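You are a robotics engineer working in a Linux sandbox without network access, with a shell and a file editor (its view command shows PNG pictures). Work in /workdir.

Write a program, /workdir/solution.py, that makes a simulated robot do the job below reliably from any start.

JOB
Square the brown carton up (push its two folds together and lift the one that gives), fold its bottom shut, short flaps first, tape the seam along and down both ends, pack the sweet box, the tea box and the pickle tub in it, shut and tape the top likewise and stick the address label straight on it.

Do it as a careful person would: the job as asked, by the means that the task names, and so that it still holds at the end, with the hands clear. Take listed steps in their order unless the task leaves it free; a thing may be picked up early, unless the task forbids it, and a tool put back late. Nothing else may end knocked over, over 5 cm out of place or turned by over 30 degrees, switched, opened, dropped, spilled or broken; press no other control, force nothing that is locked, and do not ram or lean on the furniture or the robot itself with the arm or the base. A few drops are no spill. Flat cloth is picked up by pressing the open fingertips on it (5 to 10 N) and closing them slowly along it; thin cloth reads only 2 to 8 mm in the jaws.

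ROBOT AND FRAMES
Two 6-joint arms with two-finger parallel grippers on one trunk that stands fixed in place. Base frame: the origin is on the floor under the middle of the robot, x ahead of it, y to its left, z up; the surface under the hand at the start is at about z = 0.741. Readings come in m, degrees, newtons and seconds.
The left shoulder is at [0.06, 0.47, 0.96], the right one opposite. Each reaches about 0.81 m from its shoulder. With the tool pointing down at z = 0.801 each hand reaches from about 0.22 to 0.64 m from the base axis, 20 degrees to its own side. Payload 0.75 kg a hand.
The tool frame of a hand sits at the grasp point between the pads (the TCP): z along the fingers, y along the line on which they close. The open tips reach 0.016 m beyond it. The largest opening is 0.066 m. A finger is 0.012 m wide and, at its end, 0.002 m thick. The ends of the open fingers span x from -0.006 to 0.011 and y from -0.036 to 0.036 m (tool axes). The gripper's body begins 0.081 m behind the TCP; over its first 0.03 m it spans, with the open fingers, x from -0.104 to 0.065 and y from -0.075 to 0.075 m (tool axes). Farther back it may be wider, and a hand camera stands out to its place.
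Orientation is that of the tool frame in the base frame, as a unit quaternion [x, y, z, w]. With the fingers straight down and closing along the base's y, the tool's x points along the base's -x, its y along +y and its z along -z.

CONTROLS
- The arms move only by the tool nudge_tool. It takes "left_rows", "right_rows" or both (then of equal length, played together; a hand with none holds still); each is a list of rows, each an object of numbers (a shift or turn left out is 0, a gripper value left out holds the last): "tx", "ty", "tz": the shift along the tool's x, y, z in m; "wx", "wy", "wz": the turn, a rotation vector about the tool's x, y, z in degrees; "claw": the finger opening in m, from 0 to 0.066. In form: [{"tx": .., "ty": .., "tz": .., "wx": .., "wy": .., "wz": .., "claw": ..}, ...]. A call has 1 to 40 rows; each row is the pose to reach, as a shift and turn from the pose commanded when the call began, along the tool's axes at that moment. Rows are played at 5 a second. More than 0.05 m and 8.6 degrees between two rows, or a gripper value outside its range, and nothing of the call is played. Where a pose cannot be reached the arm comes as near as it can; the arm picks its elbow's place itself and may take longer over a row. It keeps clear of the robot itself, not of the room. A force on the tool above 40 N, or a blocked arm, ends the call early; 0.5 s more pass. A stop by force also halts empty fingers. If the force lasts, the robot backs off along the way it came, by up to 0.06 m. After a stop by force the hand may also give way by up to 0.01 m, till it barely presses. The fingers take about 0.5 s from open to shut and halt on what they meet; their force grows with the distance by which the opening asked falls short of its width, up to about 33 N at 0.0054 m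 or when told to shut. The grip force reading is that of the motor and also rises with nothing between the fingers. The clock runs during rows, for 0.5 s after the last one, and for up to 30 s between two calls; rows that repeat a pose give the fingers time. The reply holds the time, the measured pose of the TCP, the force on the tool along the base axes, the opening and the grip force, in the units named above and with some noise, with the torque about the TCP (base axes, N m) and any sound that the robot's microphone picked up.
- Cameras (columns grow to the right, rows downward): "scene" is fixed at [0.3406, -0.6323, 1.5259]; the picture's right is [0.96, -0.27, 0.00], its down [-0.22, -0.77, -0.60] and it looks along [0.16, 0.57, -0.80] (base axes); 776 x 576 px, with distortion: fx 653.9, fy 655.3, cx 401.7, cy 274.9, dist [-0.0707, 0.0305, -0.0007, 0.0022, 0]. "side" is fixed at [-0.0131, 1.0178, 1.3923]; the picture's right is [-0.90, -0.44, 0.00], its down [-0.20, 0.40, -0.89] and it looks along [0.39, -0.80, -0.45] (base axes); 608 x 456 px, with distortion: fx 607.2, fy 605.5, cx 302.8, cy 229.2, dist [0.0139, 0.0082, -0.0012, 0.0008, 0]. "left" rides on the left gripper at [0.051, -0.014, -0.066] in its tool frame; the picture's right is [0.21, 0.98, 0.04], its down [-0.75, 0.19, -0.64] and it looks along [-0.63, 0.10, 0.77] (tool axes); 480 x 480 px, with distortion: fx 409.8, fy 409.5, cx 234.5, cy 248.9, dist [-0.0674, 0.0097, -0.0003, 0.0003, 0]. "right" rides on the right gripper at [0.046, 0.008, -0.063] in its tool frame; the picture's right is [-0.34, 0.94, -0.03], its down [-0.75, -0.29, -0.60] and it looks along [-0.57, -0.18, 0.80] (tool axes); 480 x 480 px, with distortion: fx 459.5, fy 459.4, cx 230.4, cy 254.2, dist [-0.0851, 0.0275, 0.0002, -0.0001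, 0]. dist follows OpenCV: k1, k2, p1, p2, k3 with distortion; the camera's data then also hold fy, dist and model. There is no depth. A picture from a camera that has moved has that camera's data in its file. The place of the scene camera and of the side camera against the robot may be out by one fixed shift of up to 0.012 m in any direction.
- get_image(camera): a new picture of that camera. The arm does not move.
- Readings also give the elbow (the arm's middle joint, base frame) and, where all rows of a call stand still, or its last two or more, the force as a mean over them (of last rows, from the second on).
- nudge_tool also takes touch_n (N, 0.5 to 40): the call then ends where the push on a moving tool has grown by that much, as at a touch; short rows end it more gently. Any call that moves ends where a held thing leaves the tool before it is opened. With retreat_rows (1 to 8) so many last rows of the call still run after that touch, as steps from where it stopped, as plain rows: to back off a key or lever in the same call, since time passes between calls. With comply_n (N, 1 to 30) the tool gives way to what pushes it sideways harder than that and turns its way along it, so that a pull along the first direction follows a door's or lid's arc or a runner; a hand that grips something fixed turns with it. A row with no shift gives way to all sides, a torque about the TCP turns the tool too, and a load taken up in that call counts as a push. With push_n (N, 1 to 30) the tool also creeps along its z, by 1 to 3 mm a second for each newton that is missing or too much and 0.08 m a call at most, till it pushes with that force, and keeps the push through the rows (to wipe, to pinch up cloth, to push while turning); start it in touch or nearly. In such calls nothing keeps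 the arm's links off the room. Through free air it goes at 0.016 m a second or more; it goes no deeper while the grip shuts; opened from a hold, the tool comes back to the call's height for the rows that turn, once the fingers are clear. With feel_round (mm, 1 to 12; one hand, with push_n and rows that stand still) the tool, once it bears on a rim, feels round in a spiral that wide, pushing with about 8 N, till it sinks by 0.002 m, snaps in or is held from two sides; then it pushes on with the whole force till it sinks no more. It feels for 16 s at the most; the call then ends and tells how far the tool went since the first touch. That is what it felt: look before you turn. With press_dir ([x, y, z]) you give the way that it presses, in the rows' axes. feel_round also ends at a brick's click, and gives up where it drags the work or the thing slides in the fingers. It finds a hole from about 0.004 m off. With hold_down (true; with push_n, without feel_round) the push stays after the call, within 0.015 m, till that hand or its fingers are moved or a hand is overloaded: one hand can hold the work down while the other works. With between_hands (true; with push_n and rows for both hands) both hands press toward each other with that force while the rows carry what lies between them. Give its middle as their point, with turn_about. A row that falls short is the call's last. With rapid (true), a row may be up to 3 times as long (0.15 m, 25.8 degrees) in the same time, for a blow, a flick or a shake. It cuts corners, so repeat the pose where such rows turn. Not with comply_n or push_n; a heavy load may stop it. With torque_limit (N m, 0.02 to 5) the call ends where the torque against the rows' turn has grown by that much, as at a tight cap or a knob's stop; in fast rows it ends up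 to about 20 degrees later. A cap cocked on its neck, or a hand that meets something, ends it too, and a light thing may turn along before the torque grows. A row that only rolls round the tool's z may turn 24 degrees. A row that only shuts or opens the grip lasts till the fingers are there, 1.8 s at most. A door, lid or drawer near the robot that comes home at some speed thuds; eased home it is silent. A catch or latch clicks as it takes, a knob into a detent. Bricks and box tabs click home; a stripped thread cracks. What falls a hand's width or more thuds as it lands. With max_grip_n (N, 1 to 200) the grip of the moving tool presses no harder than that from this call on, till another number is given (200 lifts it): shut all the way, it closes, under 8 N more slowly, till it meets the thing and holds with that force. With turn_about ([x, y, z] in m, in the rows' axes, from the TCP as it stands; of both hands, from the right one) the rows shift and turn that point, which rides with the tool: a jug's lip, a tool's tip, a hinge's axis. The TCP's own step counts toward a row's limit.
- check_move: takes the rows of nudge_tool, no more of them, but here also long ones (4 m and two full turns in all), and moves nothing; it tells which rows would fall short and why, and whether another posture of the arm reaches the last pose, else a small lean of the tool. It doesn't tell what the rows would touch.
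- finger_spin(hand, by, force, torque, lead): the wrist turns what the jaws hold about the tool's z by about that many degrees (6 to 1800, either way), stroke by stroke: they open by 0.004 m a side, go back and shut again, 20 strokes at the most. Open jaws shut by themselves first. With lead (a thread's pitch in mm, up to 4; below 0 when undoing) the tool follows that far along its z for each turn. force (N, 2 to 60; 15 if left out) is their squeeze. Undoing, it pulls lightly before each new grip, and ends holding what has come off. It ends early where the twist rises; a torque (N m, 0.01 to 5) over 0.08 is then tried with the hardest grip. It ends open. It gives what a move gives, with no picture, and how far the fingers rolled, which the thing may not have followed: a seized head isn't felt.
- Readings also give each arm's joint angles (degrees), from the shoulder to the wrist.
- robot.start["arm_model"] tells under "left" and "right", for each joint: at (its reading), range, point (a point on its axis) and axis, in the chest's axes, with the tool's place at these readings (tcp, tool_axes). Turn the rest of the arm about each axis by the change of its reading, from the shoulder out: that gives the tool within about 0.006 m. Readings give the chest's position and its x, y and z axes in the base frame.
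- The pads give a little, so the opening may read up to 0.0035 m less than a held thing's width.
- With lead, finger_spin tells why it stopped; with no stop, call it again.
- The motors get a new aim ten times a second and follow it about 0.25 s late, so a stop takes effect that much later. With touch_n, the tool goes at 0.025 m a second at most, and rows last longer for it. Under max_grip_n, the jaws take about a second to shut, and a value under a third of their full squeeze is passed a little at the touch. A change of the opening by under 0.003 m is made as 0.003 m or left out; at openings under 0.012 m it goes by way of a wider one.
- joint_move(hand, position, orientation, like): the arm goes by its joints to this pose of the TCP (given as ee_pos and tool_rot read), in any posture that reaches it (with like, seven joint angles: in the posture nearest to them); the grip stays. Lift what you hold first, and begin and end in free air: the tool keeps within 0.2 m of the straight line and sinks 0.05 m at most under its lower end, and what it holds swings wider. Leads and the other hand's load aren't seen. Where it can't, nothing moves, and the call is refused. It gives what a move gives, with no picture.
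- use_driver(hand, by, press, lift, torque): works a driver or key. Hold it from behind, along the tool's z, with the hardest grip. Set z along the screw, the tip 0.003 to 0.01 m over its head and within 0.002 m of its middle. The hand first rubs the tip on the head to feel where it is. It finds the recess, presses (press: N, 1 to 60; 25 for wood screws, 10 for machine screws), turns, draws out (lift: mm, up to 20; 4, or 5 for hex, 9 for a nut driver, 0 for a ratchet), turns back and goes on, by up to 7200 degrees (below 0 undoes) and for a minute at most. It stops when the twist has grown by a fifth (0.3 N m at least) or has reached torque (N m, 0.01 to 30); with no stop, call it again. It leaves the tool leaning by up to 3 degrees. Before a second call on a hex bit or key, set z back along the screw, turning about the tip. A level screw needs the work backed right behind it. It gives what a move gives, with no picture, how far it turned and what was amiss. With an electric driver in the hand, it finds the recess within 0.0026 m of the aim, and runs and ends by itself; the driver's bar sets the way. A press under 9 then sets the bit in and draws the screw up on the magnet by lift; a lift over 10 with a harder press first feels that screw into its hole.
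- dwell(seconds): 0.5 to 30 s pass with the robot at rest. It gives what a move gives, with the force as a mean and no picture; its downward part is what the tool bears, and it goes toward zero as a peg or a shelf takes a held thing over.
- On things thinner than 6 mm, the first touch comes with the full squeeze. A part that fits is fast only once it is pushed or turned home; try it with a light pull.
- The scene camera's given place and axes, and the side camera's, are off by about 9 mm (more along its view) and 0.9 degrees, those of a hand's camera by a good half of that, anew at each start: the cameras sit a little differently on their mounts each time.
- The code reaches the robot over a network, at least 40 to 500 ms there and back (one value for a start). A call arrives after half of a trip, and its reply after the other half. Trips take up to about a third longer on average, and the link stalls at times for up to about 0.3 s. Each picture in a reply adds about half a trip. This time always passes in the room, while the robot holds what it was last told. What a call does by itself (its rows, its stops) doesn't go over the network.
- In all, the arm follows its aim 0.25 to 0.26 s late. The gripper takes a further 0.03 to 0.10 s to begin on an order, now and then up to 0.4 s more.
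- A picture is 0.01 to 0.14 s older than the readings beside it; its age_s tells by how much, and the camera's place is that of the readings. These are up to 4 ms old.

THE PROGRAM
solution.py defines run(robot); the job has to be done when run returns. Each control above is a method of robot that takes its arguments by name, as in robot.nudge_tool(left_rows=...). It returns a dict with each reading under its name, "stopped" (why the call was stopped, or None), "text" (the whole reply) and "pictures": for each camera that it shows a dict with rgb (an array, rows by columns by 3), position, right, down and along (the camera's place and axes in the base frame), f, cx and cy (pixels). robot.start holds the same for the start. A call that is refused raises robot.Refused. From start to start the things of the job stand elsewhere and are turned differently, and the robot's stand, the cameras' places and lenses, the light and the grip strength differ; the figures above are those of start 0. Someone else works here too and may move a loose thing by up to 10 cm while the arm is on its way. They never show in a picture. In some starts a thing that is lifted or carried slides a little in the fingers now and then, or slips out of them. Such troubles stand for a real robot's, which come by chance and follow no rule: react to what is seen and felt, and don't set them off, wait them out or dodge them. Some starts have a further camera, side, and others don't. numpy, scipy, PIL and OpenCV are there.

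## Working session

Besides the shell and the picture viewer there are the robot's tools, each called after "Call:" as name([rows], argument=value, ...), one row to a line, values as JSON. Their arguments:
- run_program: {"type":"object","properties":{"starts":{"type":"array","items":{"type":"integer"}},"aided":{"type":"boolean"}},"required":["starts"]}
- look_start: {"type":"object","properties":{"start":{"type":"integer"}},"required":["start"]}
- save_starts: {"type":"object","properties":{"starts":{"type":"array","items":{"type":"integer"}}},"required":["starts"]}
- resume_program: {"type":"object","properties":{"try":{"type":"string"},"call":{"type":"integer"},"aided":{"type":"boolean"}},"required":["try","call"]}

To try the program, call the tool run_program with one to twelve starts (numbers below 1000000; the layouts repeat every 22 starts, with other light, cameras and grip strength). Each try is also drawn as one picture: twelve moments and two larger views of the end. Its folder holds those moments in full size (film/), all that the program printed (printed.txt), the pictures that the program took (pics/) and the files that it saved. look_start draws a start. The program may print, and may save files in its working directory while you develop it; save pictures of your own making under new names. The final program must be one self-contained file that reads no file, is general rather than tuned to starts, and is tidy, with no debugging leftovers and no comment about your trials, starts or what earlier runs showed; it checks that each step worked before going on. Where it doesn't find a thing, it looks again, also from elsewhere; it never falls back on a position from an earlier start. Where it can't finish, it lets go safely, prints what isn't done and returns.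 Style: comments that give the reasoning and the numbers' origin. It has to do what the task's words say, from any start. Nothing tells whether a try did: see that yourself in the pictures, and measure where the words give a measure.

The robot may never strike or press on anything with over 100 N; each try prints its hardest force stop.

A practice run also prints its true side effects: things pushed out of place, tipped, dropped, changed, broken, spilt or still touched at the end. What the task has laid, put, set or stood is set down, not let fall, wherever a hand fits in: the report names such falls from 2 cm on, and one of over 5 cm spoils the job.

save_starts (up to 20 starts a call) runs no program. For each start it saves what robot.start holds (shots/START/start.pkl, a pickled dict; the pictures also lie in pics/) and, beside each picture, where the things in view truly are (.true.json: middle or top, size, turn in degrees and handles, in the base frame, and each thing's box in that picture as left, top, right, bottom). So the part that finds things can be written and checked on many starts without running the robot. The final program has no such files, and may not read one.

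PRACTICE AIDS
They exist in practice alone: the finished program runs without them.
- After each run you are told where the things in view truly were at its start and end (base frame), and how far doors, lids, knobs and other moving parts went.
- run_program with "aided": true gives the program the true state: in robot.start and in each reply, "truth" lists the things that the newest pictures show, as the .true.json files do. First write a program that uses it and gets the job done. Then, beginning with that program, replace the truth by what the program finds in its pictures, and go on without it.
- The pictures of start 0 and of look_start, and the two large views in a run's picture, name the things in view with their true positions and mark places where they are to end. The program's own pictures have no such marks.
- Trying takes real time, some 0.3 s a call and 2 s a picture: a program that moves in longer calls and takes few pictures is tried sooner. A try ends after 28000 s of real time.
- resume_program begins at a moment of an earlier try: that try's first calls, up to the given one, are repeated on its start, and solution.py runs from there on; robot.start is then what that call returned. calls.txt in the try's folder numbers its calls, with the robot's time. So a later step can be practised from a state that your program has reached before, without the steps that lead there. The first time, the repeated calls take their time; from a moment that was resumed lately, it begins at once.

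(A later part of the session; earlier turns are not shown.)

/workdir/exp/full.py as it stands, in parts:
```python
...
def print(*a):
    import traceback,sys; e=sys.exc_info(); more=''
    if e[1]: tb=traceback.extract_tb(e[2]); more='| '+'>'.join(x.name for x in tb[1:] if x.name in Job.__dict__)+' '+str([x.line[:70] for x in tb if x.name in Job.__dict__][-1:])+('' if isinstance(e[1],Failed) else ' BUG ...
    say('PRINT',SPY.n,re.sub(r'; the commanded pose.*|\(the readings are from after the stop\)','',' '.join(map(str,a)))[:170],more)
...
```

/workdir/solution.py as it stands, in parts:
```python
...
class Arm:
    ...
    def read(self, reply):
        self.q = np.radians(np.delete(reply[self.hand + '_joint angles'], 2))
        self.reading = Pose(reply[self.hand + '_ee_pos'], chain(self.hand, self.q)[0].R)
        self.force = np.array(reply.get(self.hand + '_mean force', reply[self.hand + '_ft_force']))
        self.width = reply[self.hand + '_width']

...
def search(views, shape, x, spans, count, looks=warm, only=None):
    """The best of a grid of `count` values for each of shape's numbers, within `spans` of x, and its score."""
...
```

```bash
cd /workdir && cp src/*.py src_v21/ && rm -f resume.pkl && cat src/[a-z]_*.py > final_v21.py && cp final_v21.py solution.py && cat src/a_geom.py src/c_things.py
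```

```text
"""Squares up a flat carton, shuts and tapes its bottom, packs three goods, shuts and tapes the top and labels it.

The arms and cameras are first calibrated on the flat carton, because their readings are some degrees out.
A plan then picks spots on the table where each stage is within reach, and goods in the way are put aside.
There is no force sensor, so forces are set by aiming the soft joints beyond what the hand touches.
Each step is checked by sight, by the jaws' width or by sound, and is begun anew if it has not worked.

Lengths are in metres, angles in degrees (joint angles in radians) and forces in newtons.
"""
import itertools
import re
from contextlib import suppress
from functools import lru_cache

import cv2
import numpy as np
from scipy.optimize import least_squares
from scipy.spatial.transform import Rotation

# ======================================================================== geometry

EX, EY, UP = np.eye(3)


class Failed(Exception):
    """A step cannot be done, or its check shows that it did not work."""


class NoRoom(Failed):
    """An arm finds no way to make a move. Nothing has moved."""


class OutOfReach(Failed):
    """An arm cannot follow the way that it is given."""


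class Stopped(Failed):
    """The robot has ended a move early."""


class Missed(Failed):
    """A hand has missed a thing, or lost it."""


def unit(v):
    v = np.asarray(v, float)
    return v / np.linalg.norm(v)


def norm(v):
    return float(np.linalg.norm(v))


def sind(deg):
    return np.sin(np.radians(deg))


def cosd(deg):
    return np.cos(np.radians(deg))


def wrap(deg, period=360.):
    return (deg + period / 2) % period - period / 2


def heading(deg):
    return np.array([cosd(deg), sind(deg), 0.])


def azimuth(v):
    return float(np.degrees(np.arctan2(v[1], v[0])))


def level(v):
    return np.array([v[0], v[1], 0.])


def from_vec(w):
    return cv2.Rodrigues(np.array(w, float))[0]


def to_vec(R):
    return Rotation.from_matrix(R).as_rotvec()


def rot(axis, deg):
    return from_vec(unit(axis) * np.radians(deg))


def axes_zx(z, x):
    """Axes with the given z, and x as near to the given one as it can be."""
    z = unit(z)
    x = unit(x - z * (z @ x))
    return np.column_stack([x, np.cross(z, x), z])


def pointing(toward, dip, roll=0.):
    """Tool axes: fingers along the level direction `toward`, `dip` degrees below level.

    At roll 0 the hand's camera is on top (or ahead, for a dip of 90); at 180 underneath.
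    """
    d = unit(level(toward))
    return axes_zx(d * cosd(dip) - UP * sind(dip), d * sind(dip) + UP * cosd(dip)) @ rot(UP, roll)


class Pose:
    """A place and axes. `a @ b` chains poses, `a @ points` maps points."""

    def __init__(self, p=(0., 0., 0.), R=np.eye(3)):
        self.p, self.R = np.array(p, float), np.array(R, float)

    def __matmul__(self, other):
        if isinstance(other, Pose):
            return Pose(self.p + self.R @ other.p, self.R @ other.R)
        return np.asarray(other, float) @ self.R.T + self.p

    def inv(self):
        return Pose(-self.p @ self.R, self.R.T)

    def shifted(self, v):
        return Pose(self.p + v, self.R)

    def back(self, distance):
        """Drawn back along its own z."""
        return self.shifted(-distance * self.R[:, 2])

    def turned(self, axis, deg, about):
        R = rot(axis, deg)
        return Pose(about + R @ (self.p - about), R @ self.R)

    def toward(self, other, share):
        return Pose(self.p + share * (other.p - self.p), self.R @ from_vec(share * to_vec(self.R.T @ other.R)))

    def angle_to(self, other):
        return float(np.degrees(np.arccos(np.clip((np.sum(self.R * other.R) - 1) / 2, -1, 1))))


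def placed(p, yaw):
    return Pose(p, rot(UP, yaw))


def between(poses, step, turn):
    """The poses, filled in so that no two neighbours differ by more than step (m) and turn (degrees)."""
    out = [poses[0]]
    for a, b in zip(poses, poses[1:]):
        n = int(np.ceil(max(norm(b.p - a.p) / step, a.angle_to(b) / turn, 1.) - 1e-6))
        out += [a.toward(b, k / n) for k in range(1, n)] + [b]
    return out


class Box:
    """A block, given by its extents along the axes of a pose."""

    def __init__(self, pose, x, y, z):
        low, high = np.sort([x, y, z], axis=1).T
        self.pose, self.half = Pose(pose @ ((low + high) / 2), pose.R), (high - low) / 2

    def moved(self, pose):
        return Box(pose @ self.pose, *zip(-self.half, self.half))

    def skin(self, step=.016):
        """Points that cover the faces."""
        ticks = [np.linspace(-h, h, int(np.ceil(2 * h / step)) + 1) for h in self.half]
        grid = np.stack(np.meshgrid(*ticks), -1).reshape(-1, 3)
        return self.pose @ grid[(np.abs(grid) > self.half - 1e-9).any(1)]


def skin_of(boxes):
    return np.concatenate([b.skin(.025) for b in boxes]) if boxes else None


class Solids:
    """Several boxes, stacked for quick distances."""

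    def __init__(self, boxes):
        self.R = np.concatenate([b.pose.R.T for b in boxes]).astype(np.float32)
        self.offset = np.concatenate([b.pose.p @ b.pose.R for b in boxes]).astype(np.float32)[:, None]
        self.half = np.concatenate([b.half for b in boxes]).astype(np.float32)[:, None]

    def distance(self, points):
        """Signed distance of each point from the nearest box."""
        d = (np.abs(self.R @ points.T.astype(np.float32) - self.offset) - self.half).reshape(-1, 3, len(points))
        return (np.sqrt((np.maximum(d, 0) ** 2).sum(1)) + np.minimum(d.max(1), 0)).min(0)

    def hide(self, eye, points, grown=0.):
        """Whether a box, grown by so much, lies between the eye and each point."""
        start, half = self.R @ eye[:, None] - self.offset, self.half + grown
        way = self.R @ (points - eye).T + 1e-12
        a, b = ((s * half - start) / way for s in (-1, 1))
        enter, leave = np.minimum(a, b).reshape(-1, 3, len(points)).max(1), np.maximum(a, b).reshape(-1, 3, len(points)).min(1)
        return ((enter < leave) & (enter > 0) & (enter < 1)).any(0)


# ======================================================================== the robot's build

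# Link lengths and joint ranges are those of robot.start["arm_model"]. The three wrist axes meet in
# one point, so the joint angles for a pose follow in closed form.
SIDE = {'left': 1., 'right': -1.}
UPPER_ARM, FOREARM, HAND = np.hypot(.3, .06), .3, .2
CRANK = np.arctan2(.06, .3)
JOINT_LOW = np.radians([-175, -104, 2, -175, -105, -175])
JOINT_HIGH = np.radians([175, 70, 178, 175, 126, 175])
OPEN = .066
TIP = np.array([.0045, 0., .0155])          # middle of the fingers' ends, in tool axes

# The gripper's body in tool axes, measured in pictures: rail, camera, its bracket, the housing on
# the other side (two steps), its bracket, motor, wrist.
BODY = [Box(Pose(), *extents) for extents in (
    ((-.022, .017), (-.076, .076), (-.100, -.076)),
    ((.040, .066), (-.028, .028), (-.096, -.064)),
    ((.015, .050), (-.020, .020), (-.108, -.085)),
    ((-.104, -.060), (-.024, .024), (-.111, -.092)),
    ((-.118, -.060), (-.024, .024), (-.138, -.111)),
    ((-.062, -.020), (-.015, .015), (-.138, -.110)),
    ((-.040, .020), (-.036, .036), (-.138, -.100)),
    ((-.030, .030), (-.040, .040), (-.225, -.138)))]
# A finger as three steps: x range, thickness, z range.
FINGER = (((-.008, .014), .010, (-.003, .016)), ((-.015, .018), .018, (-.021, -.003)), ((-.023, .021), .026, (-.076, -.021)))
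TRUNK = [Box(Pose(), (-.4, .18), (-.6, .6), (.77, .835))] + [
    Box(Pose((.06, y, 0.)), (-.06, .08), (-.07, .07), (.83, .98)) for y in (-.47, .47)]


def shoulder(hand):
    return np.array([.06, .47 * SIDE[hand], .96])


def turn_y(a):
    c, s = np.cos(a), np.sin(a)
    return np.array([[c, 0, s], [0, 1, 0], [-s, 0, c]])


def turn_z(a):
    c, s = np.cos(a), np.sin(a)
    return np.array([[c, -s, 0], [s, c, 0], [0, 0, 1]])


def chain(hand, q):
    """The tool's pose, and a point on each joint's axis with that axis."""
    s, base = -SIDE[hand], shoulder(hand)
    waist = turn_z(s * q[0])
    elbow = base + waist @ turn_y(q[1]) @ [.06, 0, .3]
    fore = waist @ turn_y(q[1] + q[2])
    wrist = elbow + FOREARM * fore[:, 2]
    rolled = fore @ turn_z(s * q[3])
    R = rolled @ turn_y(q[4]) @ turn_z(s * q[5])
    return (Pose(wrist + HAND * R[:, 2], R), np.array([base, base, elbow, wrist, wrist, wrist]),
            np.array([s * UP, waist[:, 1], waist[:, 1], s * fore[:, 2], rolled[:, 1], s * R[:, 2]]))


def inverse(hand, pose, flip):
    """Joint angles for a pose, elbow up, with the wrist bent one way or (flip) the other."""
    s, w = -SIDE[hand], pose.p - HAND * pose.R[:, 2] - shoulder(hand)
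    d = norm(w)
    if not .1 < d < UPPER_ARM + FOREARM - 1e-3:
        return None
    waist, slant = np.arctan2(w[1], w[0]), np.arctan2(np.hypot(w[0], w[1]), w[2])
    q1 = slant - np.arccos((UPPER_ARM ** 2 + d * d - FOREARM ** 2) / (2 * UPPER_ARM * d)) - CRANK
    q2 = slant + np.arccos((FOREARM ** 2 + d * d - UPPER_ARM ** 2) / (2 * FOREARM * d)) - q1
    M = (turn_z(waist) @ turn_y(q1 + q2)).T @ pose.R
    k = -1. if flip else 1.
    return np.array([s * waist, q1, q2, s * np.arctan2(k * M[1, 2], k * M[0, 2]),
                     k * np.arccos(np.clip(M[2, 2], -1, 1)), s * np.arctan2(k * M[2, 1], -k * M[2, 0])])


def with_tip(point, R, tip=TIP):
    """The tool's pose that puts a point of the fingers at `point`."""
    return Pose(point - R @ tip, R)


@lru_cache(maxsize=None)
def finger_points(opening):
    """Points on both fingers, which widen from the tip; each row is z, x range, inner and outer face."""
    shape = np.array([[.0155, -.001, .010, 0, .002], [-.040, -.023, .021, .002, .026], [-.076, -.023, .021, .004, .026]])
    points = []
    for z in (.0155, .008, 0, -.01, -.02, -.03, -.04, -.055, -.07):
        x0, x1, y0, y1 = (np.interp(-z, -shape[:, 0], shape[:, k]) for k in range(1, 5))
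        points += [(x, s * (opening / 2 + y), z) for x in (x0, (x0 + x1) / 2, x1) for y in (y0, y1) for s in (-1, 1)]
    return np.array(points)


BODY_POINTS = np.concatenate([box.skin(.022) for box in BODY])
LINK_RADIUS = .036


def link_points(joints):
    """Points along the forearm and the outer half of the upper arm."""
    t = np.linspace(0, 1, 11)[:, None]
    return np.concatenate([joints[2] + t * (joints[3] - joints[2]), joints[2] + t[1:6] * (joints[1] - joints[2])])


def arm_boxes(hand, q, opening):
    tool, joints, axes = chain(hand, q)
    boxes = [b.moved(tool) for b in BODY]
    boxes += [Box(tool, x, (s * opening / 2, s * (opening / 2 + thick)), z) for s in (-1, 1) for x, thick, z in FINGER]
    for a, b in ((joints[1], joints[2]), (joints[2], joints[3])):
        boxes.append(Box(Pose(a, axes_zx(b - a, axes[1])), (-.04, .04), (-.035, .035), (0, norm(b - a) + .02)))
    return boxes


def gravity_torques(hand, q):
    """What the joints bear (N m), with the links as three point masses."""
    tool, joints, axes = chain(hand, q)
    torques = np.zeros(6)
    for mass, centre, n in ((.8, joints[1] + .7 * (joints[2] - joints[1]), 2),
                            (.7, joints[2] + .6 * (joints[3] - joints[2]), 3), (.8, tool @ [-.012, 0, -.115], 6)):
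        torques[:n] += (np.cross(centre - joints[:n], -9.81 * mass * UP) * axes[:n]).sum(1)
    return torques


def push_torques(hand, q, force, at):
    """The joints' torques for a force at a point of the tool."""
    tool, joints, axes = chain(hand, q)
    return (np.cross(tool @ at - joints, force) * axes).sum(1)


# ======================================================================== the things

# The carton is a stock size: inside length and width, board, flap length, gap beside a flap.
LENGTH, WIDTH, BOARD, FLAP, SLOT = .21, .15, .004, .075, .0035
FRONT, RIGHT, BACK, LEFT = range(4)
BOTTOM, TOP = -1, 1
SPAN = (LENGTH, WIDTH, LENGTH, WIDTH)
CREASE = (.0505, .0465, .0505, .0465)       # from mid-height; the short flaps fold under the long ones
END = LENGTH / 2 + BOARD                    # outside of an end wall, from the middle
LID = CREASE[FRONT] + BOARD / 2             # outside of the shut top or bottom


class Carton:
    """The carton's shape. Its pose is in the middle of the front wall's inside, the wall that
    lies on the table at first: x to the right, y to the carton's top, z into the carton."""

    def __init__(self, pose, corner=2.):
        self.pose, self.corner = pose, corner           # corner: 2 degrees when flat, 90 when square
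        self.flaps = {(k, end): 0. for k in range(4) for end in (BOTTOM, TOP)}

    def edge(self, k):
        """The middle of the crease at which wall k begins."""
        side = WIDTH * np.array([cosd(self.corner), 0, sind(self.corner)])
        return self.pose @ (EX * LENGTH * (.5 if k % 4 in (1, 2) else -.5) + side * (k % 4 > 1))

    @property
    def middle(self):
        return (self.edge(0) + self.edge(2)) / 2

    def wall(self, k):
        """x along the wall, y to the top, z inward."""
        a, b, y = self.edge(k), self.edge(k + 1), self.pose.R[:, 1]
        x = unit(b - a)
        z = np.cross(x, y)
        return Pose((a + b) / 2 - z * BOARD / 2, np.column_stack([x, y, z]))

    def flap(self, k, end, angle=None):
        """x along the crease, y from there along the flap, z to its inner side."""
        angle = self.flaps[k, end] if angle is None else angle
        return self.wall(k) @ Pose((0, end * CREASE[k], 0), np.diag([end, end, 1.]) @ rot(EX, angle))

    def wall_box(self, k):
        return Box(self.wall(k), (-SPAN[k] / 2, SPAN[k] / 2), (-CREASE[k], CREASE[k]), (-BOARD / 2, BOARD / 2))

    def flap_box(self, k, end, angle=None):
        return Box(self.flap(k, end, angle), (SLOT - SPAN[k] / 2, SPAN[k] / 2 - SLOT), (0, FLAP), (-BOARD / 2, BOARD / 2))

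    def boxes(self, without=()):
        return ([self.wall_box(k) for k in range(4) if k not in without]
                + [self.flap_box(*key) for key in self.flaps if key not in without])

    def at(self, pose, corner=None):
        moved = Carton(pose, corner or self.corner)
        moved.flaps = dict(self.flaps)
        return moved

    @property
    def stands(self):
        return abs(self.pose.R[2, 1]) > .5

    @property
    def upper(self):
        return TOP if self.pose.R[2, 1] > 0 else BOTTOM

    def covers(self, point):
        """Whether the point, seen from above, lies within the standing carton."""
        return (np.abs(self.lid.inv() @ [*point[:2], 0])[:2] < [LENGTH / 2, WIDTH / 2]).all()

    @property
    def upper_flaps(self):
        """In the order of folding: near and far short, far and near long."""
        return [(min(range(4), key=lambda k: self.wall(k).R[:, 2] @ self.lid.R @ side), self.upper) for side in (-EX, EX, EY, -EY)]

    @property
    def lid(self):
        """In the middle between the upper creases, x along the seam and away from the left arm."""
        return placed(self.middle + UP * CREASE[FRONT], wrap(azimuth(self.pose.R[:, 0]) + 60, 180) - 60)


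def standing(spot, corner=90., upper=BOTTOM):
    """The carton on its open top flaps or on its shut bottom, with its middle over the spot and its seam along the spot's x."""
    along = spot.R[:, 0]
    carton = Carton(Pose(R=np.column_stack([along, upper * UP, np.cross(along, upper * UP)])), corner)
    carton.pose = carton.pose.shifted(spot.p + UP * (LID if upper == TOP else CREASE[FRONT] + FLAP) - carton.middle)
    if upper == TOP:
        carton.flaps.update({(k, BOTTOM): 90. for k in range(4)})
    return carton


def block(x, y, z):
    return np.array(list(itertools.product(x, y, z)))


def disc(centre, radius):
    return np.array([centre + radius * heading(a) for a in range(0, 360, 12)])


def drum(pose, radius, z):
    """A cylinder as four boxes."""
    return [Box(pose @ placed((0, 0, 0), a), (-.96 * radius, .96 * radius), (-.38 * radius, .38 * radius), z) for a in (0, 45, 90, 135)]


class Thing:
    """A loose thing, known by its colour. Its pose lies on the table under its middle."""

    period = 360.               # the turn after which it looks the same
    size_doubt = .003           # how far its size may be from the usual one
    roughness = .0028           # and its outline from the simple shape
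    faint = 0                   # so many of its corners may not show in its colour
    home = None                 # once it is taken: where it lay, and the hand's way to lay it there and leave

    def __init__(self, name, colour, size):
        self.name, self.colour, self.size, self.pose = name, colour, np.array(size), None
        corners = self.corners(self.size)
        self.area, self.middle = size[0] * size[1], (corners.min(0) + corners.max(0)) / 2

    def top(self):
        """Points on top of the part by which it is taken."""
        return block(np.linspace(-.33, .33, 7), np.linspace(-.33, .33, 7), (1,)) * self.size

    def boxes(self, pose=None):
        x, y, z = self.size
        return [Box(pose or self.pose, (-x / 2, x / 2), (-y / 2, y / 2), (0, z))]


class Packet(Thing):
    period = 180.

    def corners(self, size):
        return block((-.5, .5), (-.5, .5), (0, 1)) * size


class Tub(Thing):
    period, faint = 30., 30

    def corners(self, size):
        return np.concatenate([disc(UP * size[2] * h, size[0] * r) for h, r in ((0, .45), (.75, .5), (1, .5))])

    def boxes(self, pose=None):
        return drum(pose or self.pose, self.size[0] / 2, (0, self.size[2]))


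class Label(Thing):
    """The label on its feeder; x points from its free end to the feeder's back."""

    period, size_doubt = 180., .0003

    def corners(self, size):
        return block((-.5, .5), (-.5, .5), (1,)) * size

    def boxes(self, pose=None):
        return [Box(pose or self.pose, (-.035, .087), (-.061, .061), (0, self.size[2])),
                Box(pose or self.pose, (-.057, 0), (-.038, .038), self.size[2] + np.array([-.002, 0]))]


class Gun(Thing):
    """The tape gun, lying on its side; x runs from the handle to the nose. Its red parts are the hub and the handle."""

    roughness, hub = .0036, np.array([.037, .0095, .056])

    def corners(self, size):
        return np.concatenate([disc(self.hub, .037), block((-.153, -.03), (-.026, -.008), (.016, .043))])

    def top(self):
        return block(np.linspace(-.11, -.035, 12), (-.021, -.017, -.013), (.043,))

    def boxes(self, pose=None):
        pose = pose or self.pose
        return [Box(pose, (-.153, -.02), (-.027, -.007), (.012, .046)), Box(pose, (.09, .153), (-.062, .02), (0, .058)),
                *drum(pose @ Pose((.037, .0095, 0)), .055, (0, .055))]


class Handle(Thing):
    """The tape gun's handle by itself. It looks the same whichever side the gun lies on."""

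    period, roughness, size_doubt = 180., .005, .005

    def corners(self, size):
        return block((-.5, .5), (-.5, .5), (.37, 1)) * size


def leaflet_sheet(x):
    """An A3 sheet that leans back, given by the middle and the heading of its lower edge, and the table's height."""
    return [Box(Pose((x[0], x[1], x[3]), rot(UP, x[2]) @ rot(EY, -62)), (0, .297), (-.21, .21), (0, .001))]
```

```bash
cd /workdir && cat src/e_find.py
```

```text
# ======================================================================== finding the things

TABLE = .741                    # the table's height as the task gives it, until it has been measured
FLAT = Carton(Pose(UP * BOARD))
FLAT_TOP = FLAT.boxes(without=[FRONT, RIGHT, *itertools.product((FRONT, RIGHT), (BOTTOM, TOP))])

# How far the robot's readings are expected to be out, in the order of Arm.errors, and the scene camera's.
ARM_DOUBT = np.concatenate([np.radians([.6, .6, .6, 3, 3, 3]), [.003] * 3, np.radians([.5] * 3), [.005] * 3, np.radians([.4] * 3)])
SCENE_DOUBT = np.concatenate([[.01] * 3, np.radians([1] * 3)])
# Swerve, dip and roll of the views that calibrate an arm. They differ widely, so that each joint's error shows.
SURVEY = ((-25, 60, 40), (30, 42, 100), (0, 80, 160), (-45, 38, 200), (30, 50, 260), (-30, 60, 330))


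def flat_top(x):
    """The upper layer of the flat carton; x is its place and turn, then its height and two tilts."""
    x = np.concatenate([x, [TABLE, 0, 0][len(x) - 3:]])
    pose = Pose((x[0], x[1], x[3]), rot(UP, x[2]) @ from_vec(np.radians([x[4], x[5], 0])))
    return [b.moved(pose) for b in FLAT_TOP]


def flat_in_view(view, guess, counts):
    """Where the flat carton seems to lie to a camera that is not calibrated, and its edges there; or None."""
    spans = (.032, .032, 8)
    x = [*scan([view], flat_top, around(guess, spans, counts), spans), TABLE]
    x = search([view], flat_top, x, (.012, .012, 2, .024), 9)[0]
    x, share, edges = polish([view], flat_top, [*x, 0, 0], (.03, .03, 6, .03, 6, 6), reaches=(12, 8, 5, 3, 2))
    return (x[:3], edges[0]) if share > .45 else None


def calibrate(body, views, guess):
    """Fit the errors of both arms and of the cameras, so that all views show the same flat carton.

    Gives the carton's place and the views that agree with it, or None if too few do.
    """
    sightings = [s for view in views if view.arm and (s := flat_in_view(view, guess, (3, 3, 2)))]
    if len(sightings) < 6:
        return None
    needed = .7 * len(sightings)
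    first = np.append(np.median([x for x, _ in sightings], axis=0), TABLE)
    # From afar a crease passes for an edge, so the scene camera searches less than a flap's length round.
    sightings += [s for view in views if not view.arm and (s := flat_in_view(view, first[:3], (1, 1, 1)))]
    doubt = np.concatenate([ARM_DOUBT, ARM_DOUBT, SCENE_DOUBT, [.1, .1, 20, .01]])
    edges = [e for _, e in sightings]

    def shape(z):
        body.left.errors, body.right.errors, body.scene_errors, change = np.split(z * doubt, [18, 36, 42])
        for view in views:
            view.place()
        return flat_top(first + change)

    def misses(z):
        plates = shape(z)
        return np.concatenate([e.misses(plates) for e in edges] + [1.5 * z])

    z = np.zeros(len(doubt))
    for scale, reach in ((20, 0), (3, 0), (1, 6), (1, 3), (.7, 2)):
        z = np.clip(least_squares(misses, z, loss='soft_l1', f_scale=scale, max_nfev=6).x, -4, 4)
        if reach:
            plates = shape(z)
            edges = [Edges(view, plates, reach).match() for view in views]
    good = [e.view for e in edges if e.share(plates) > .45 and (e.view.arm or np.abs(z[36:42]).max() < 3.5)]
    counts = [sum(view.arm is arm for view in good) for arm in body.arms]
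    return (first + (z * doubt)[42:], good) if min(counts) >= 3 and sum(counts) > needed else None


class Bench:
    """What is known of the table and of the things on it."""

    def __init__(self, body):
        self.body, self.sight, self.height, self.carton = body, Sight(body), TABLE, None
        # The usual sizes; the true ones are measured.
        self.goods = [Packet('sweet box', 'pink', (.1, .055, .036)), Packet('tea box', 'green', (.081, .05, .04)),
                      Tub('pickle tub', 'yellow', (.056, .056, .043))]
        self.label = Label('address label', 'white', (.114, .076, .075))
        self.gun = Gun('tape gun', 'red', (.07, .06, .055))

    def enter(self, thing, pose):
        thing.pose = pose
        self.body.things[thing.name] = thing.boxes()

    def enter_carton(self, carton):
        self.carton = carton
        self.body.things['carton'] = carton.boxes()
        return carton

    def patches(self, thing, views, bar):
        """(view, outline, middle, area) of the patches that may belong to the thing."""
        top = self.height + thing.size[2]
        taken = self.body.solids(without=[name for name in self.body.things if name == thing.name or name not in ('leaflet', 'counter', 'tape gun')])
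        return [(view, *patch) for view in views for patch in self.sight.patches(view, thing.colour, bar, top)
                if .15 < patch[2] / thing.area < 4.5 and taken.distance(np.array([[*patch[1], top]]))[0] > .005]

    def fit(self, thing, patches, guess, doubt):
        """The pose near the guess (x, y, yaw) that explains the patches there, on how many whole outlines it rests, and a score."""
        def corners(x):
            return placed((x[0], x[1], self.height), x[2]) @ thing.corners(x[3:])

        radius = np.linalg.norm(thing.corners(thing.size)[:, :2], axis=1).max() + .01
        near = [patch for patch in patches if norm(patch[2] - guess[:2]) < radius]
        sightings = [(view, np.concatenate([patch[1] for patch in group])) for view, group in itertools.groupby(near, lambda patch: patch[0])]
        blinds = [b for name, boxes in self.body.things.items() if name not in (thing.name, 'table', 'counter') for b in boxes]
        while sightings:
            x, misses, seen = fit_outline(sightings, corners, thing.faint, [*guess, *thing.size], [*doubt, *[thing.size_doubt] * 3], blinds)
            if misses.max() < thing.roughness:
                return placed((x[0], x[1], self.height), x[2]), seen.sum(), seen @ (thing.roughness - misses + .0005)
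            del sightings[misses.argmax()]
        return None, 0., 0.

    def spot(self, thing, views, bar=0):
        """Find the thing anywhere in the views and note its place; False if they do not show it well."""
        patches = self.patches(thing, views, bar)

        def support(middle):
            return sum(max([min(area / thing.area, 1) for v, _, m, area in patches if v is view and norm(m - middle) < .04] + [0])
                       for view in views)

        fits, tried = [], []
        for middle in sorted((patch[2] for patch in patches), key=support, reverse=True):
            if len(tried) < 4 and all(norm(middle - m) > .04 for m in tried):
                tried.append(middle)
                fits += [self.fit(thing, patches, [*middle, yaw], (.1, .1, 200)) for yaw in np.arange(-60, min(thing.period - 60, 90), 60)]
        fits = [(score, pose) for pose, seen, score in fits if seen > .7]
        if fits:
            pose = max(fits, key=lambda fit: fit[0])[1]
            self.enter(thing, placed(pose.p, wrap(azimuth(pose.R[:, 0]), thing.period)))
        return bool(fits) or not bar and self.spot(thing, views, 1)

    def confirm(self, thing, view):
        """Whether a close view shows the thing about where it is thought to be. Its place is refined by that."""
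        for bar in (0, 1):
            pose, seen, _ = self.fit(thing, self.patches(thing, [view], bar), [*thing.pose.p[:2], azimuth(thing.pose.R[:, 0])], (.01, .01, 5))
            if seen > .05:
                self.enter(thing, pose)
                return True
        return False

    def lies_still(self, thing, view):
        """Whether a view from too near to show its outline has the thing's colour where its top should be."""
        return self.sight.share(view, thing.colour, thing.pose @ thing.top()) > .42

    def seek(self, thing, arm, views=()):
        """Look for the thing where it was last, then from higher up and all over the table."""
        if views and self.spot(thing, views):
            return
        views = []
        looks = [(arm, thing.pose @ thing.middle, *way) for way in ((.33, 0, 65), (.42, 25, 55))] if thing.pose else []
        for hand in (arm, self.body.other(arm)):
            looks += [(hand, np.array([x, y * SIDE[hand.hand], self.height]), .45, swerve, 60)
                      for x, y, swerve in ((.42, .2, -20), (.55, .1, 20), (.35, .05, 0), (.5, .4, 0), (.4, .6, 0))]
        for look in looks:
            with suppress(NoRoom):
                views = [self.sight.look(*look), *views[:1]]
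                if self.spot(thing, views + self.sight.overview()):
                    return
        raise Failed(f'the {thing.name} is nowhere to be seen')

    def review(self, goods, arm):
        """Someone may have moved the goods. Those that the scene camera does not show in their places are looked for."""
        views = self.sight.overview()
        for good in goods:
            if not any(view.sees(good.pose @ good.top()).mean() > .5 and self.lies_still(good, view) for view in views):
                self.seek(good, arm)

    def gun_overturned(self, arm):
        """Find the gun after a fall. If it lies on its hub, it is entered by its handle as though it lay the right way up."""
        gun, sight = self.gun, self.sight
        with suppress(Failed):
            self.seek(gun, arm)
            if sight.share(sight.look(arm, gun.pose @ gun.hub, .3, dip=75), gun.colour, gun.pose @ disc(gun.hub, .025)) > .75:
                return False
        handle = Handle(gun.name, gun.colour, (.12, .018, .043))
        handle.pose = gun.pose
        self.seek(handle, arm)
        view = sight.look(arm, handle.pose.p, .33, dip=75)

        def warmth(pose):
            """Beyond one end of the handle there is wood, beyond the other the gun's steel side."""
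            return np.nan_to_num(sight.tones(view, pose @ disc(np.array([.005, -.017, .055]), .012))[:, 1:], nan=.2).sum()

        self.enter(gun, min((handle.pose @ placed((0, 0, 0), turn) @ Pose((.093, .017, 0)) for turn in (0, 180)), key=warmth))
        return True

    def track(self, views, shift=.015, corners=None, flaps=None):
        """Fit the carton's place to the views; also its corner, within (least, most), and some flaps, each near one of its given angles."""
        last, flaps = self.carton, flaps or {}
        unsure = [4 + list(last.flaps).index(key) for key in flaps]
        sure = [k for k in range(12) if k not in unsure]

        def carton_at(x):
            carton = last.at(last.pose, x[3])
            carton.pose = carton.pose.shifted(level(last.middle - carton.middle)).turned(UP, x[2], last.middle).shifted([x[0], x[1], x[4]])
            carton.flaps.update(zip(flaps, x[5:]))
            return carton

        def shape(x):
            return carton_at(x).boxes()

        def ranked(seeds, spans, count, only):
            return [x for x, _ in sorted((search(views, shape, x, spans, count, only=only) for x in seeds), key=lambda found: -found[1])]

        def refined(x, only):
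            x = ranked([x], .35 * spans, 7, only)[0]
            for k, angles in enumerate(flaps.values()):
                swing, turns = np.eye(len(x))[5 + k], np.add.outer(angles, np.arange(-8, 9, 2) - angles[0]).ravel()
                # A flap that is seen edge on gives no evidence, so the first angle holds unless another is clearly better.
                x = x + swing * max(turns, key=lambda turn: flap_score(views, shape(x + swing * turn), unsure[k]) - min(.3 * abs(turn), 5))
            return polish(views, shape, x, [*spans[:4], .002] + [5] * len(flaps), reaches=(5, 3, 2))[:2]

        low, high = corners or (last.corner, last.corner)
        x = np.array([0, 0, 0, (low + high) / 2, 0, *(angles[0] for angles in flaps.values())])
        spans = np.array([.016, .016, 7, min(8, (high - low) / 2), 0] + [0] * len(flaps))
        n = int(np.ceil(shift / .016))
        seeds = around(x, spans, [n, n, min(n, 3), int((high - low) / 16.1) + 1] + [1] * (len(x) - 4))
        x, share = max((refined(x, only) for only in [None] + [sure] * bool(flaps) for x in ranked(seeds, spans, 7, only)[:3]), key=lambda fit: fit[1])
        # The right place finds about half of the edges; a wrong one up to a quarter, by chance.
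        return self.enter_carton(carton_at(x)) if share > .3 else None

    def watch(self, arms, shift=.015, corners=None, flaps=None):
        """Find the carton with the scene camera and those of the given arms; failing that, from other sides and farther round."""
        for distance, swerve, dip in ((.36, 0, 55), (.42, 30, 50), (.5, -20, 60)):
            views = []
            for arm in arms:
                with suppress(NoRoom):
                    views.append(self.sight.look(arm, self.carton.middle + .02 * UP, distance, swerve, dip))
            if self.track(views + self.sight.overview(), shift, corners, flaps):
                return self.carton
            shift = min(4 * shift, .11)
        raise Failed('the carton is not to be seen as it should be')

    def shows_bare(self, views, normal, spots):
        """Whether one of the spots, in the lid's axes, looks like the card beside it in each view. Tape is yellower, or it shines."""
        lid = self.carton.lid
        rows, seen = [lid @ (spots + EY * y) for y in (0, -.05, .05)], [np.full(len(spots), np.nan)]
        for view in views:
            if unit(view.pose.p - rows[0].mean(0)) @ lid.R @ normal > .2:
                on, *beside = (self.sight.tones(view, row) for row in rows)
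                yellower, lighter = np.fmax(*((on - card)[:, 1:].sum(1) for card in beside)), np.fmin(*((on - card)[:, 0] for card in beside))
                seen.append(np.fmax(yellower + np.maximum(lighter, 0), lighter / 2))
        # Bare card varies by up to 0.05; tape gives 0.6, and still 0.12 where a sheen cancels its colour.
        return (np.fmax.reduce(seen) < .09).any()

    def taped(self):
        """Whether no bare spot is to be seen along the seam or down its ends, if need be from a second side."""
        faces, views = [(UP, block(np.linspace(-.09, .09, 13), (0,), (BOARD / 2 + .001,)))], []
        faces += [(end * EX, block((end * (END + .001),), (0,), (-.013, -.02, -.027, -.034))) for end in (-1, 1)]
        for distance, turn, dip in ((.3, 0, 42), (.24, -25, 58)):
            for arm, end, swerve in ((self.body.left, -1, 15), (self.body.right, 1, -55)):
                with suppress(NoRoom):
                    views.append(self.sight.look(arm, self.carton.lid @ [end * .08, 0, -.01], distance, swerve + turn, dip))
            if not any(self.shows_bare(views, *face) for face in faces):
                return True
        return False

    def find_roller(self, view, guess):
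        """The middle of the gun's roller near the guess, both in the lid's axes, from a view along the seam; or None.

        The tape runs down round the roller, so it shows as an orange band with a square lower end.
        """
        steps = np.arange(-60, 61) * .001
        tones = view.tones_at(view.pixels(self.carton.lid @ (guess + block((0,), steps, steps)))) - CARD_TONE
        orange = np.nan_to_num(np.sign(tones[:, 1:].sum(1) - .28)).reshape(len(steps), -1).astype(np.float32)
        orange = cv2.morphologyEx(orange, cv2.MORPH_CLOSE, np.ones((1, 9)))     # across the roller's highlight
        wide, high, rim = 51, round(2000 * ROLLER_RADIUS), 6       # mm
        band = np.pad(np.ones((wide, high), np.float32), ((rim, rim), (rim, 0)), constant_values=-1)
        _, match, _, (z, y) = cv2.minMaxLoc(cv2.matchTemplate(orange, band, cv2.TM_CCORR) / band.size)
        return guess + [0, steps[y + rim + wide // 2], steps[z + rim + high // 2]] if match > .5 else None

    def packed(self, good):
        """Whether the good is seen in the carton. The camera stands a little aside, since from straight above a lid may shine."""
        lid, middle = self.carton.lid, good.pose @ good.middle
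        view = self.sight.look(self.body.left, middle - np.copysign(.06, (lid.inv() @ middle)[0] + .02) * lid.R[:, 0], .3, 0, 84)
        return any(self.carton.covers(patch[2]) for bar in (0, 1) for patch in self.patches(good, [view], bar))

    def labelled(self):
        """Whether white is seen where the label should lie, clear of the tape, which may shine."""
        points = self.carton.lid @ block(np.linspace(-.04, .04, 9), LABEL_SIDE + np.linspace(0, .025, 4), (BOARD / 2,))
        return self.sight.share(self.sight.look(self.body.right, points.mean(0), .3, 0, 65), self.label.colour, points) > .4

    def find_flat(self):
        """A first, rough sight of the flat carton."""
        middle = np.array([.43, -.16, TABLE])
        for arm, distance in ((None, 0), (self.body.right, .55), (self.body.left, .55), (self.body.right, .45)):
            with suppress(NoRoom):
                view = self.sight.look(arm, middle - .06 * EY, distance, 0, 70) if arm else self.sight.picture()
                if sighting := flat_in_view(view, [*middle[:2], -90], (6, 7, 5)):
                    return sighting[0]
        raise Failed('the carton is nowhere to be seen')

    def survey(self):
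        """Look at the flat carton from many sides, calibrate the robot on it, and find everything else."""
        body, sight = self.body, self.sight
        # Until the things are known, the hands keep above the low ones and before the leaflet.
        body.things = {'table': [Box(Pose(), (.15, 1.2), (-1, 1), (.6, .84))], 'leaflet': [Box(Pose(), (.5, 1.2), (-1, .1), (.6, 1.02))]}
        for attempt in range(3):
            overviews, guess, views = [sight.picture()], self.find_flat(), []
            middle = placed((*guess[:2], TABLE), guess[2]) @ [WIDTH / 2, 0, 0]
            body.things['leaflet'] = [Box(Pose(), (middle[0] + .17, 1.2), (-1, .1), (.6, 1.02))]
            for arm, targets in ((body.left, [(.42, .3, TABLE)]), (body.right, [middle - .33 * EY])):
                with suppress(NoRoom):
                    overviews += [sight.look(arm, np.array(target), .5, 0, 75) for target in targets]
            for arm in (body.right, body.left):
                overviews.append(sight.picture())
                for swerve, dip, roll in SURVEY[::1 if arm.q[5] > 0 else -1]:
                    with suppress(NoRoom):
                        views.append(sight.look(arm, middle, .38 + .03 * attempt, swerve, dip, roll))
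                with suppress(NoRoom):
                    overviews.append(sight.look(arm, middle + [.03, .3 * SIDE[arm.hand], 0], .48, 0, 62))
            views += [view for view in overviews if not view.arm] + [sight.picture()]
            if calibrated := calibrate(body, views, guess):
                return self.find_things(*calibrated, overviews)
        raise Failed('the pictures of the flat carton do not agree')

    def find_things(self, x, good, overviews):
        body, sight = self.body, self.sight
        for arm in body.arms:
            arm.take_stock()
        views = list(dict.fromkeys(good + [view for view in overviews if any(view.arm is other.arm for other in good)]))
        for view in views:
            view.place()
        self.height = x[3]
        self.enter_carton(Carton(placed((x[0], x[1], x[3] + BOARD), x[2])))
        sight.learn_casts(views, np.concatenate([b.pose @ (block((-.6, 0, .6), (-.6, 0, .6), (1,)) * b.half) for b in flat_top(x)]))
        self.find_table(views)
        self.find_leaflet(views, x)
        self.seek(self.gun, body.right, views)
        for thing in (self.label, *self.goods):
            self.seek(thing, body.left, views)
        self.find_room(views)

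    def find_room(self, views):
        """Note the places where goods can wait: on the table, and on the counter beside it where that is seen to be bare."""
        cell, shape, views = .01, (50, 42), [view for view in views if view.arm]
        for target, roll in (((.22, .12, 0), 180), ((.1, .25, 0), 110), ((.28, .28, 0), 250)):
            with suppress(NoRoom):
                views.append(self.sight.look(self.body.left, self.table @ target, .45, 0, 75, roll))
        corner = self.table @ Pose((0, .025, 0))
        grid = corner @ (block(*map(range, shape), (0,)) * cell)
        seen, bare = np.zeros((2, *shape), np.uint8)
        for view in views:
            light = np.where(view.sees(grid, margin=0), view.tones_at(view.pixels(grid))[:, 0], 0).reshape(shape).astype(np.float32)
            least, most = (limit(light, np.ones((3, 3))) for limit in (cv2.erode, cv2.dilate))
            seen |= least > 0
            bare |= (least > 4.1) & (most - least < .15)
        clutter = cv2.connectedComponentsWithStats(seen & ~bare)[2][1:, :4] * cell
        self.body.things['counter'] = [Box(corner, (x, x + deep), (y, y + wide), (0, .05)) for y, x, wide, deep in clutter]
        self.places = np.concatenate([self.table @ block(np.arange(.05, .4, .025), np.arange(-.5, -.05, .025), (0,)),
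                                      grid[cv2.erode(bare, np.ones((13, 13)), borderValue=0).ravel() > 0][::5]])

    def find_table(self, views):
        """Its near left corner: the one that takes in the most wood and the least else."""
        grid = block(np.arange(.1, .7, .008), np.arange(-.28, .65, .008), (self.height,))
        gaps = Solids(self.carton.boxes()).distance(grid)
        # Most of what lies round the carton is wood. The floor and the counter are less than half as warm as that.
        warmth = np.array([self.sight.tones(view, grid)[:, 1:].sum(1) for view in views])
        warmth /= np.nanmedian(warmth[:, (gaps > .01) & (gaps < .06) & (grid[:, 0] > self.carton.middle[0] - .05)])
        wood = np.clip(np.nansum(np.sign(warmth - .5) + .2, axis=0), -2, 2) * (gaps > .005)
        lines, corners = np.arange(-1, 1, .004), []
        for yaw in range(-25, 26):
            x, y, _ = (grid @ rot(UP, yaw)).T
            within = np.histogram2d(-x, y, lines, weights=wood)[0].cumsum(0).cumsum(1)
            i, k = np.unravel_index(within.argmax(), within.shape)
            corners.append((within.max(), yaw, -lines[i + 1], lines[k + 1]))
        _, yaw, x, y = max(corners)
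        self.table = placed((0, 0, self.height), yaw) @ Pose((x, y, 0))
        top = self.table @ block(np.arange(.02, .45, .013), np.arange(-.5, -.02, .03), (0,))
        self.sight.wood = np.nanpercentile([self.sight.tones(view, top)[:, 2] for view in views], 96)
        self.body.things['table'] = [Box(Pose(), (.1, 1.3), (-1.2, 1), (.6, self.height))]
        # Things lie on the counter to the left, too.
        self.body.things['counter'] = [Box(self.table, (0, .7), (-.01, .5), (0, .055))]

    def find_leaflet(self, views, flat):
        """It stands behind the carton."""
        spans = (.03, .03, 5, 0)
        x = scan(views, leaflet_sheet, around([flat[0] + .25, flat[1] - .09, 0, self.height], spans, (5, 8, 5, 1)), spans, pale)
        x = polish(views, leaflet_sheet, x, spans, pale)[0]
        foot = placed((x[0], x[1], self.height), x[2])
        self.body.things['leaflet'] = [Box(foot @ Pose(R=rot(EY, -62)), (0, .3), (-.212, .212), (-.16, .002))]
```

```bash
cd /workdir && cat > /tmp/unused.py <<'EOF'
import ast,re,collections
s=open('/workdir/solution.py').read(); t=ast.parse(s)
words=collections.Counter(n.id if isinstance(n,ast.Name) else n.attr for n in ast.walk(t) if isinstance(n,(ast.Name,ast.Attribute)) and isinstance(n.ctx,ast.Load))
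for n in ast.walk(t):
    if isinstance(n,(ast.FunctionDef,ast.ClassDef)) and not words[n.name] and not n.name.startswith('__'): print('unused def',n.name)
    if isinstance(n,ast.Attribute) and isinstance(n.ctx,ast.Store) and not words[n.attr]: print('unused attr',n.attr,n.lineno)
    if isinstance(n,(ast.Import,ast.ImportFrom)):
        for a in n.names:
            if not words[(a.asname or a.name).split('.')[0]]: print('unused import',a.name)
    if isinstance(n,ast.FunctionDef):
        loads={m.id for m in ast.walk(n) if isinstance(m,ast.Name) and isinstance(m.ctx,ast.Load)}
        for m in ast.walk(n):
            if isinstance(m,ast.Name) and isinstance(m.ctx,ast.Store) and m.id not in loads and m.id!='_': print('unused local',n.name,m.id,m.lineno)
        for a in n.args.args:
            if a.arg not in loads and a.arg not in('self','_'): print('unused arg',n.name,a.arg)
for n in t.body:
    if isinstance(n,ast.Assign):
        for m in ast.walk(n):
            if isinstance(m,ast.Name) and isinstance(m.ctx,ast.Store) and not words[m.id]: print('unused global',m.id)
print(len(s.splitlines()),'lines; longest',max(map(len,s.splitlines())))
for i,l in enumerate(s.splitlines(),1):
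    if re.search(r'\b(trial|run \d|start \d|earlier|truth|pickle\.|open\(|debug|TODO|measured)',l): print(i,l.strip()[:150])
EOF
python3 /tmp/unused.py
```

```text
unused def run
unused arg corners size
3007 lines; longest 171
206 # The gripper's body in tool axes, measured in pictures: rail, camera, its bracket, the housing on
1175 TABLE = .741                    # the table's height as the task gives it, until it has been measured
1243 # The usual sizes; the true ones are measured.
2048 def trial(self, cartons, moves, overhang, gap):
2067 return self.trial(cartons(spot), moves(spot), overhang, gap)
2071 return not play or all(self.trial(cartons(spot), moves(slip), overhang, gap + play) for slip in slips)
```

```bash
cd /workdir && find runs/0[0-8]* runs/09[0-5]* -name 'log.pkl' -delete; du -sh runs; cmp solution.py final_v21.py && grep -c "open(\|import pickle\|truth" solution.py
```

```text
16G	runs
0
```

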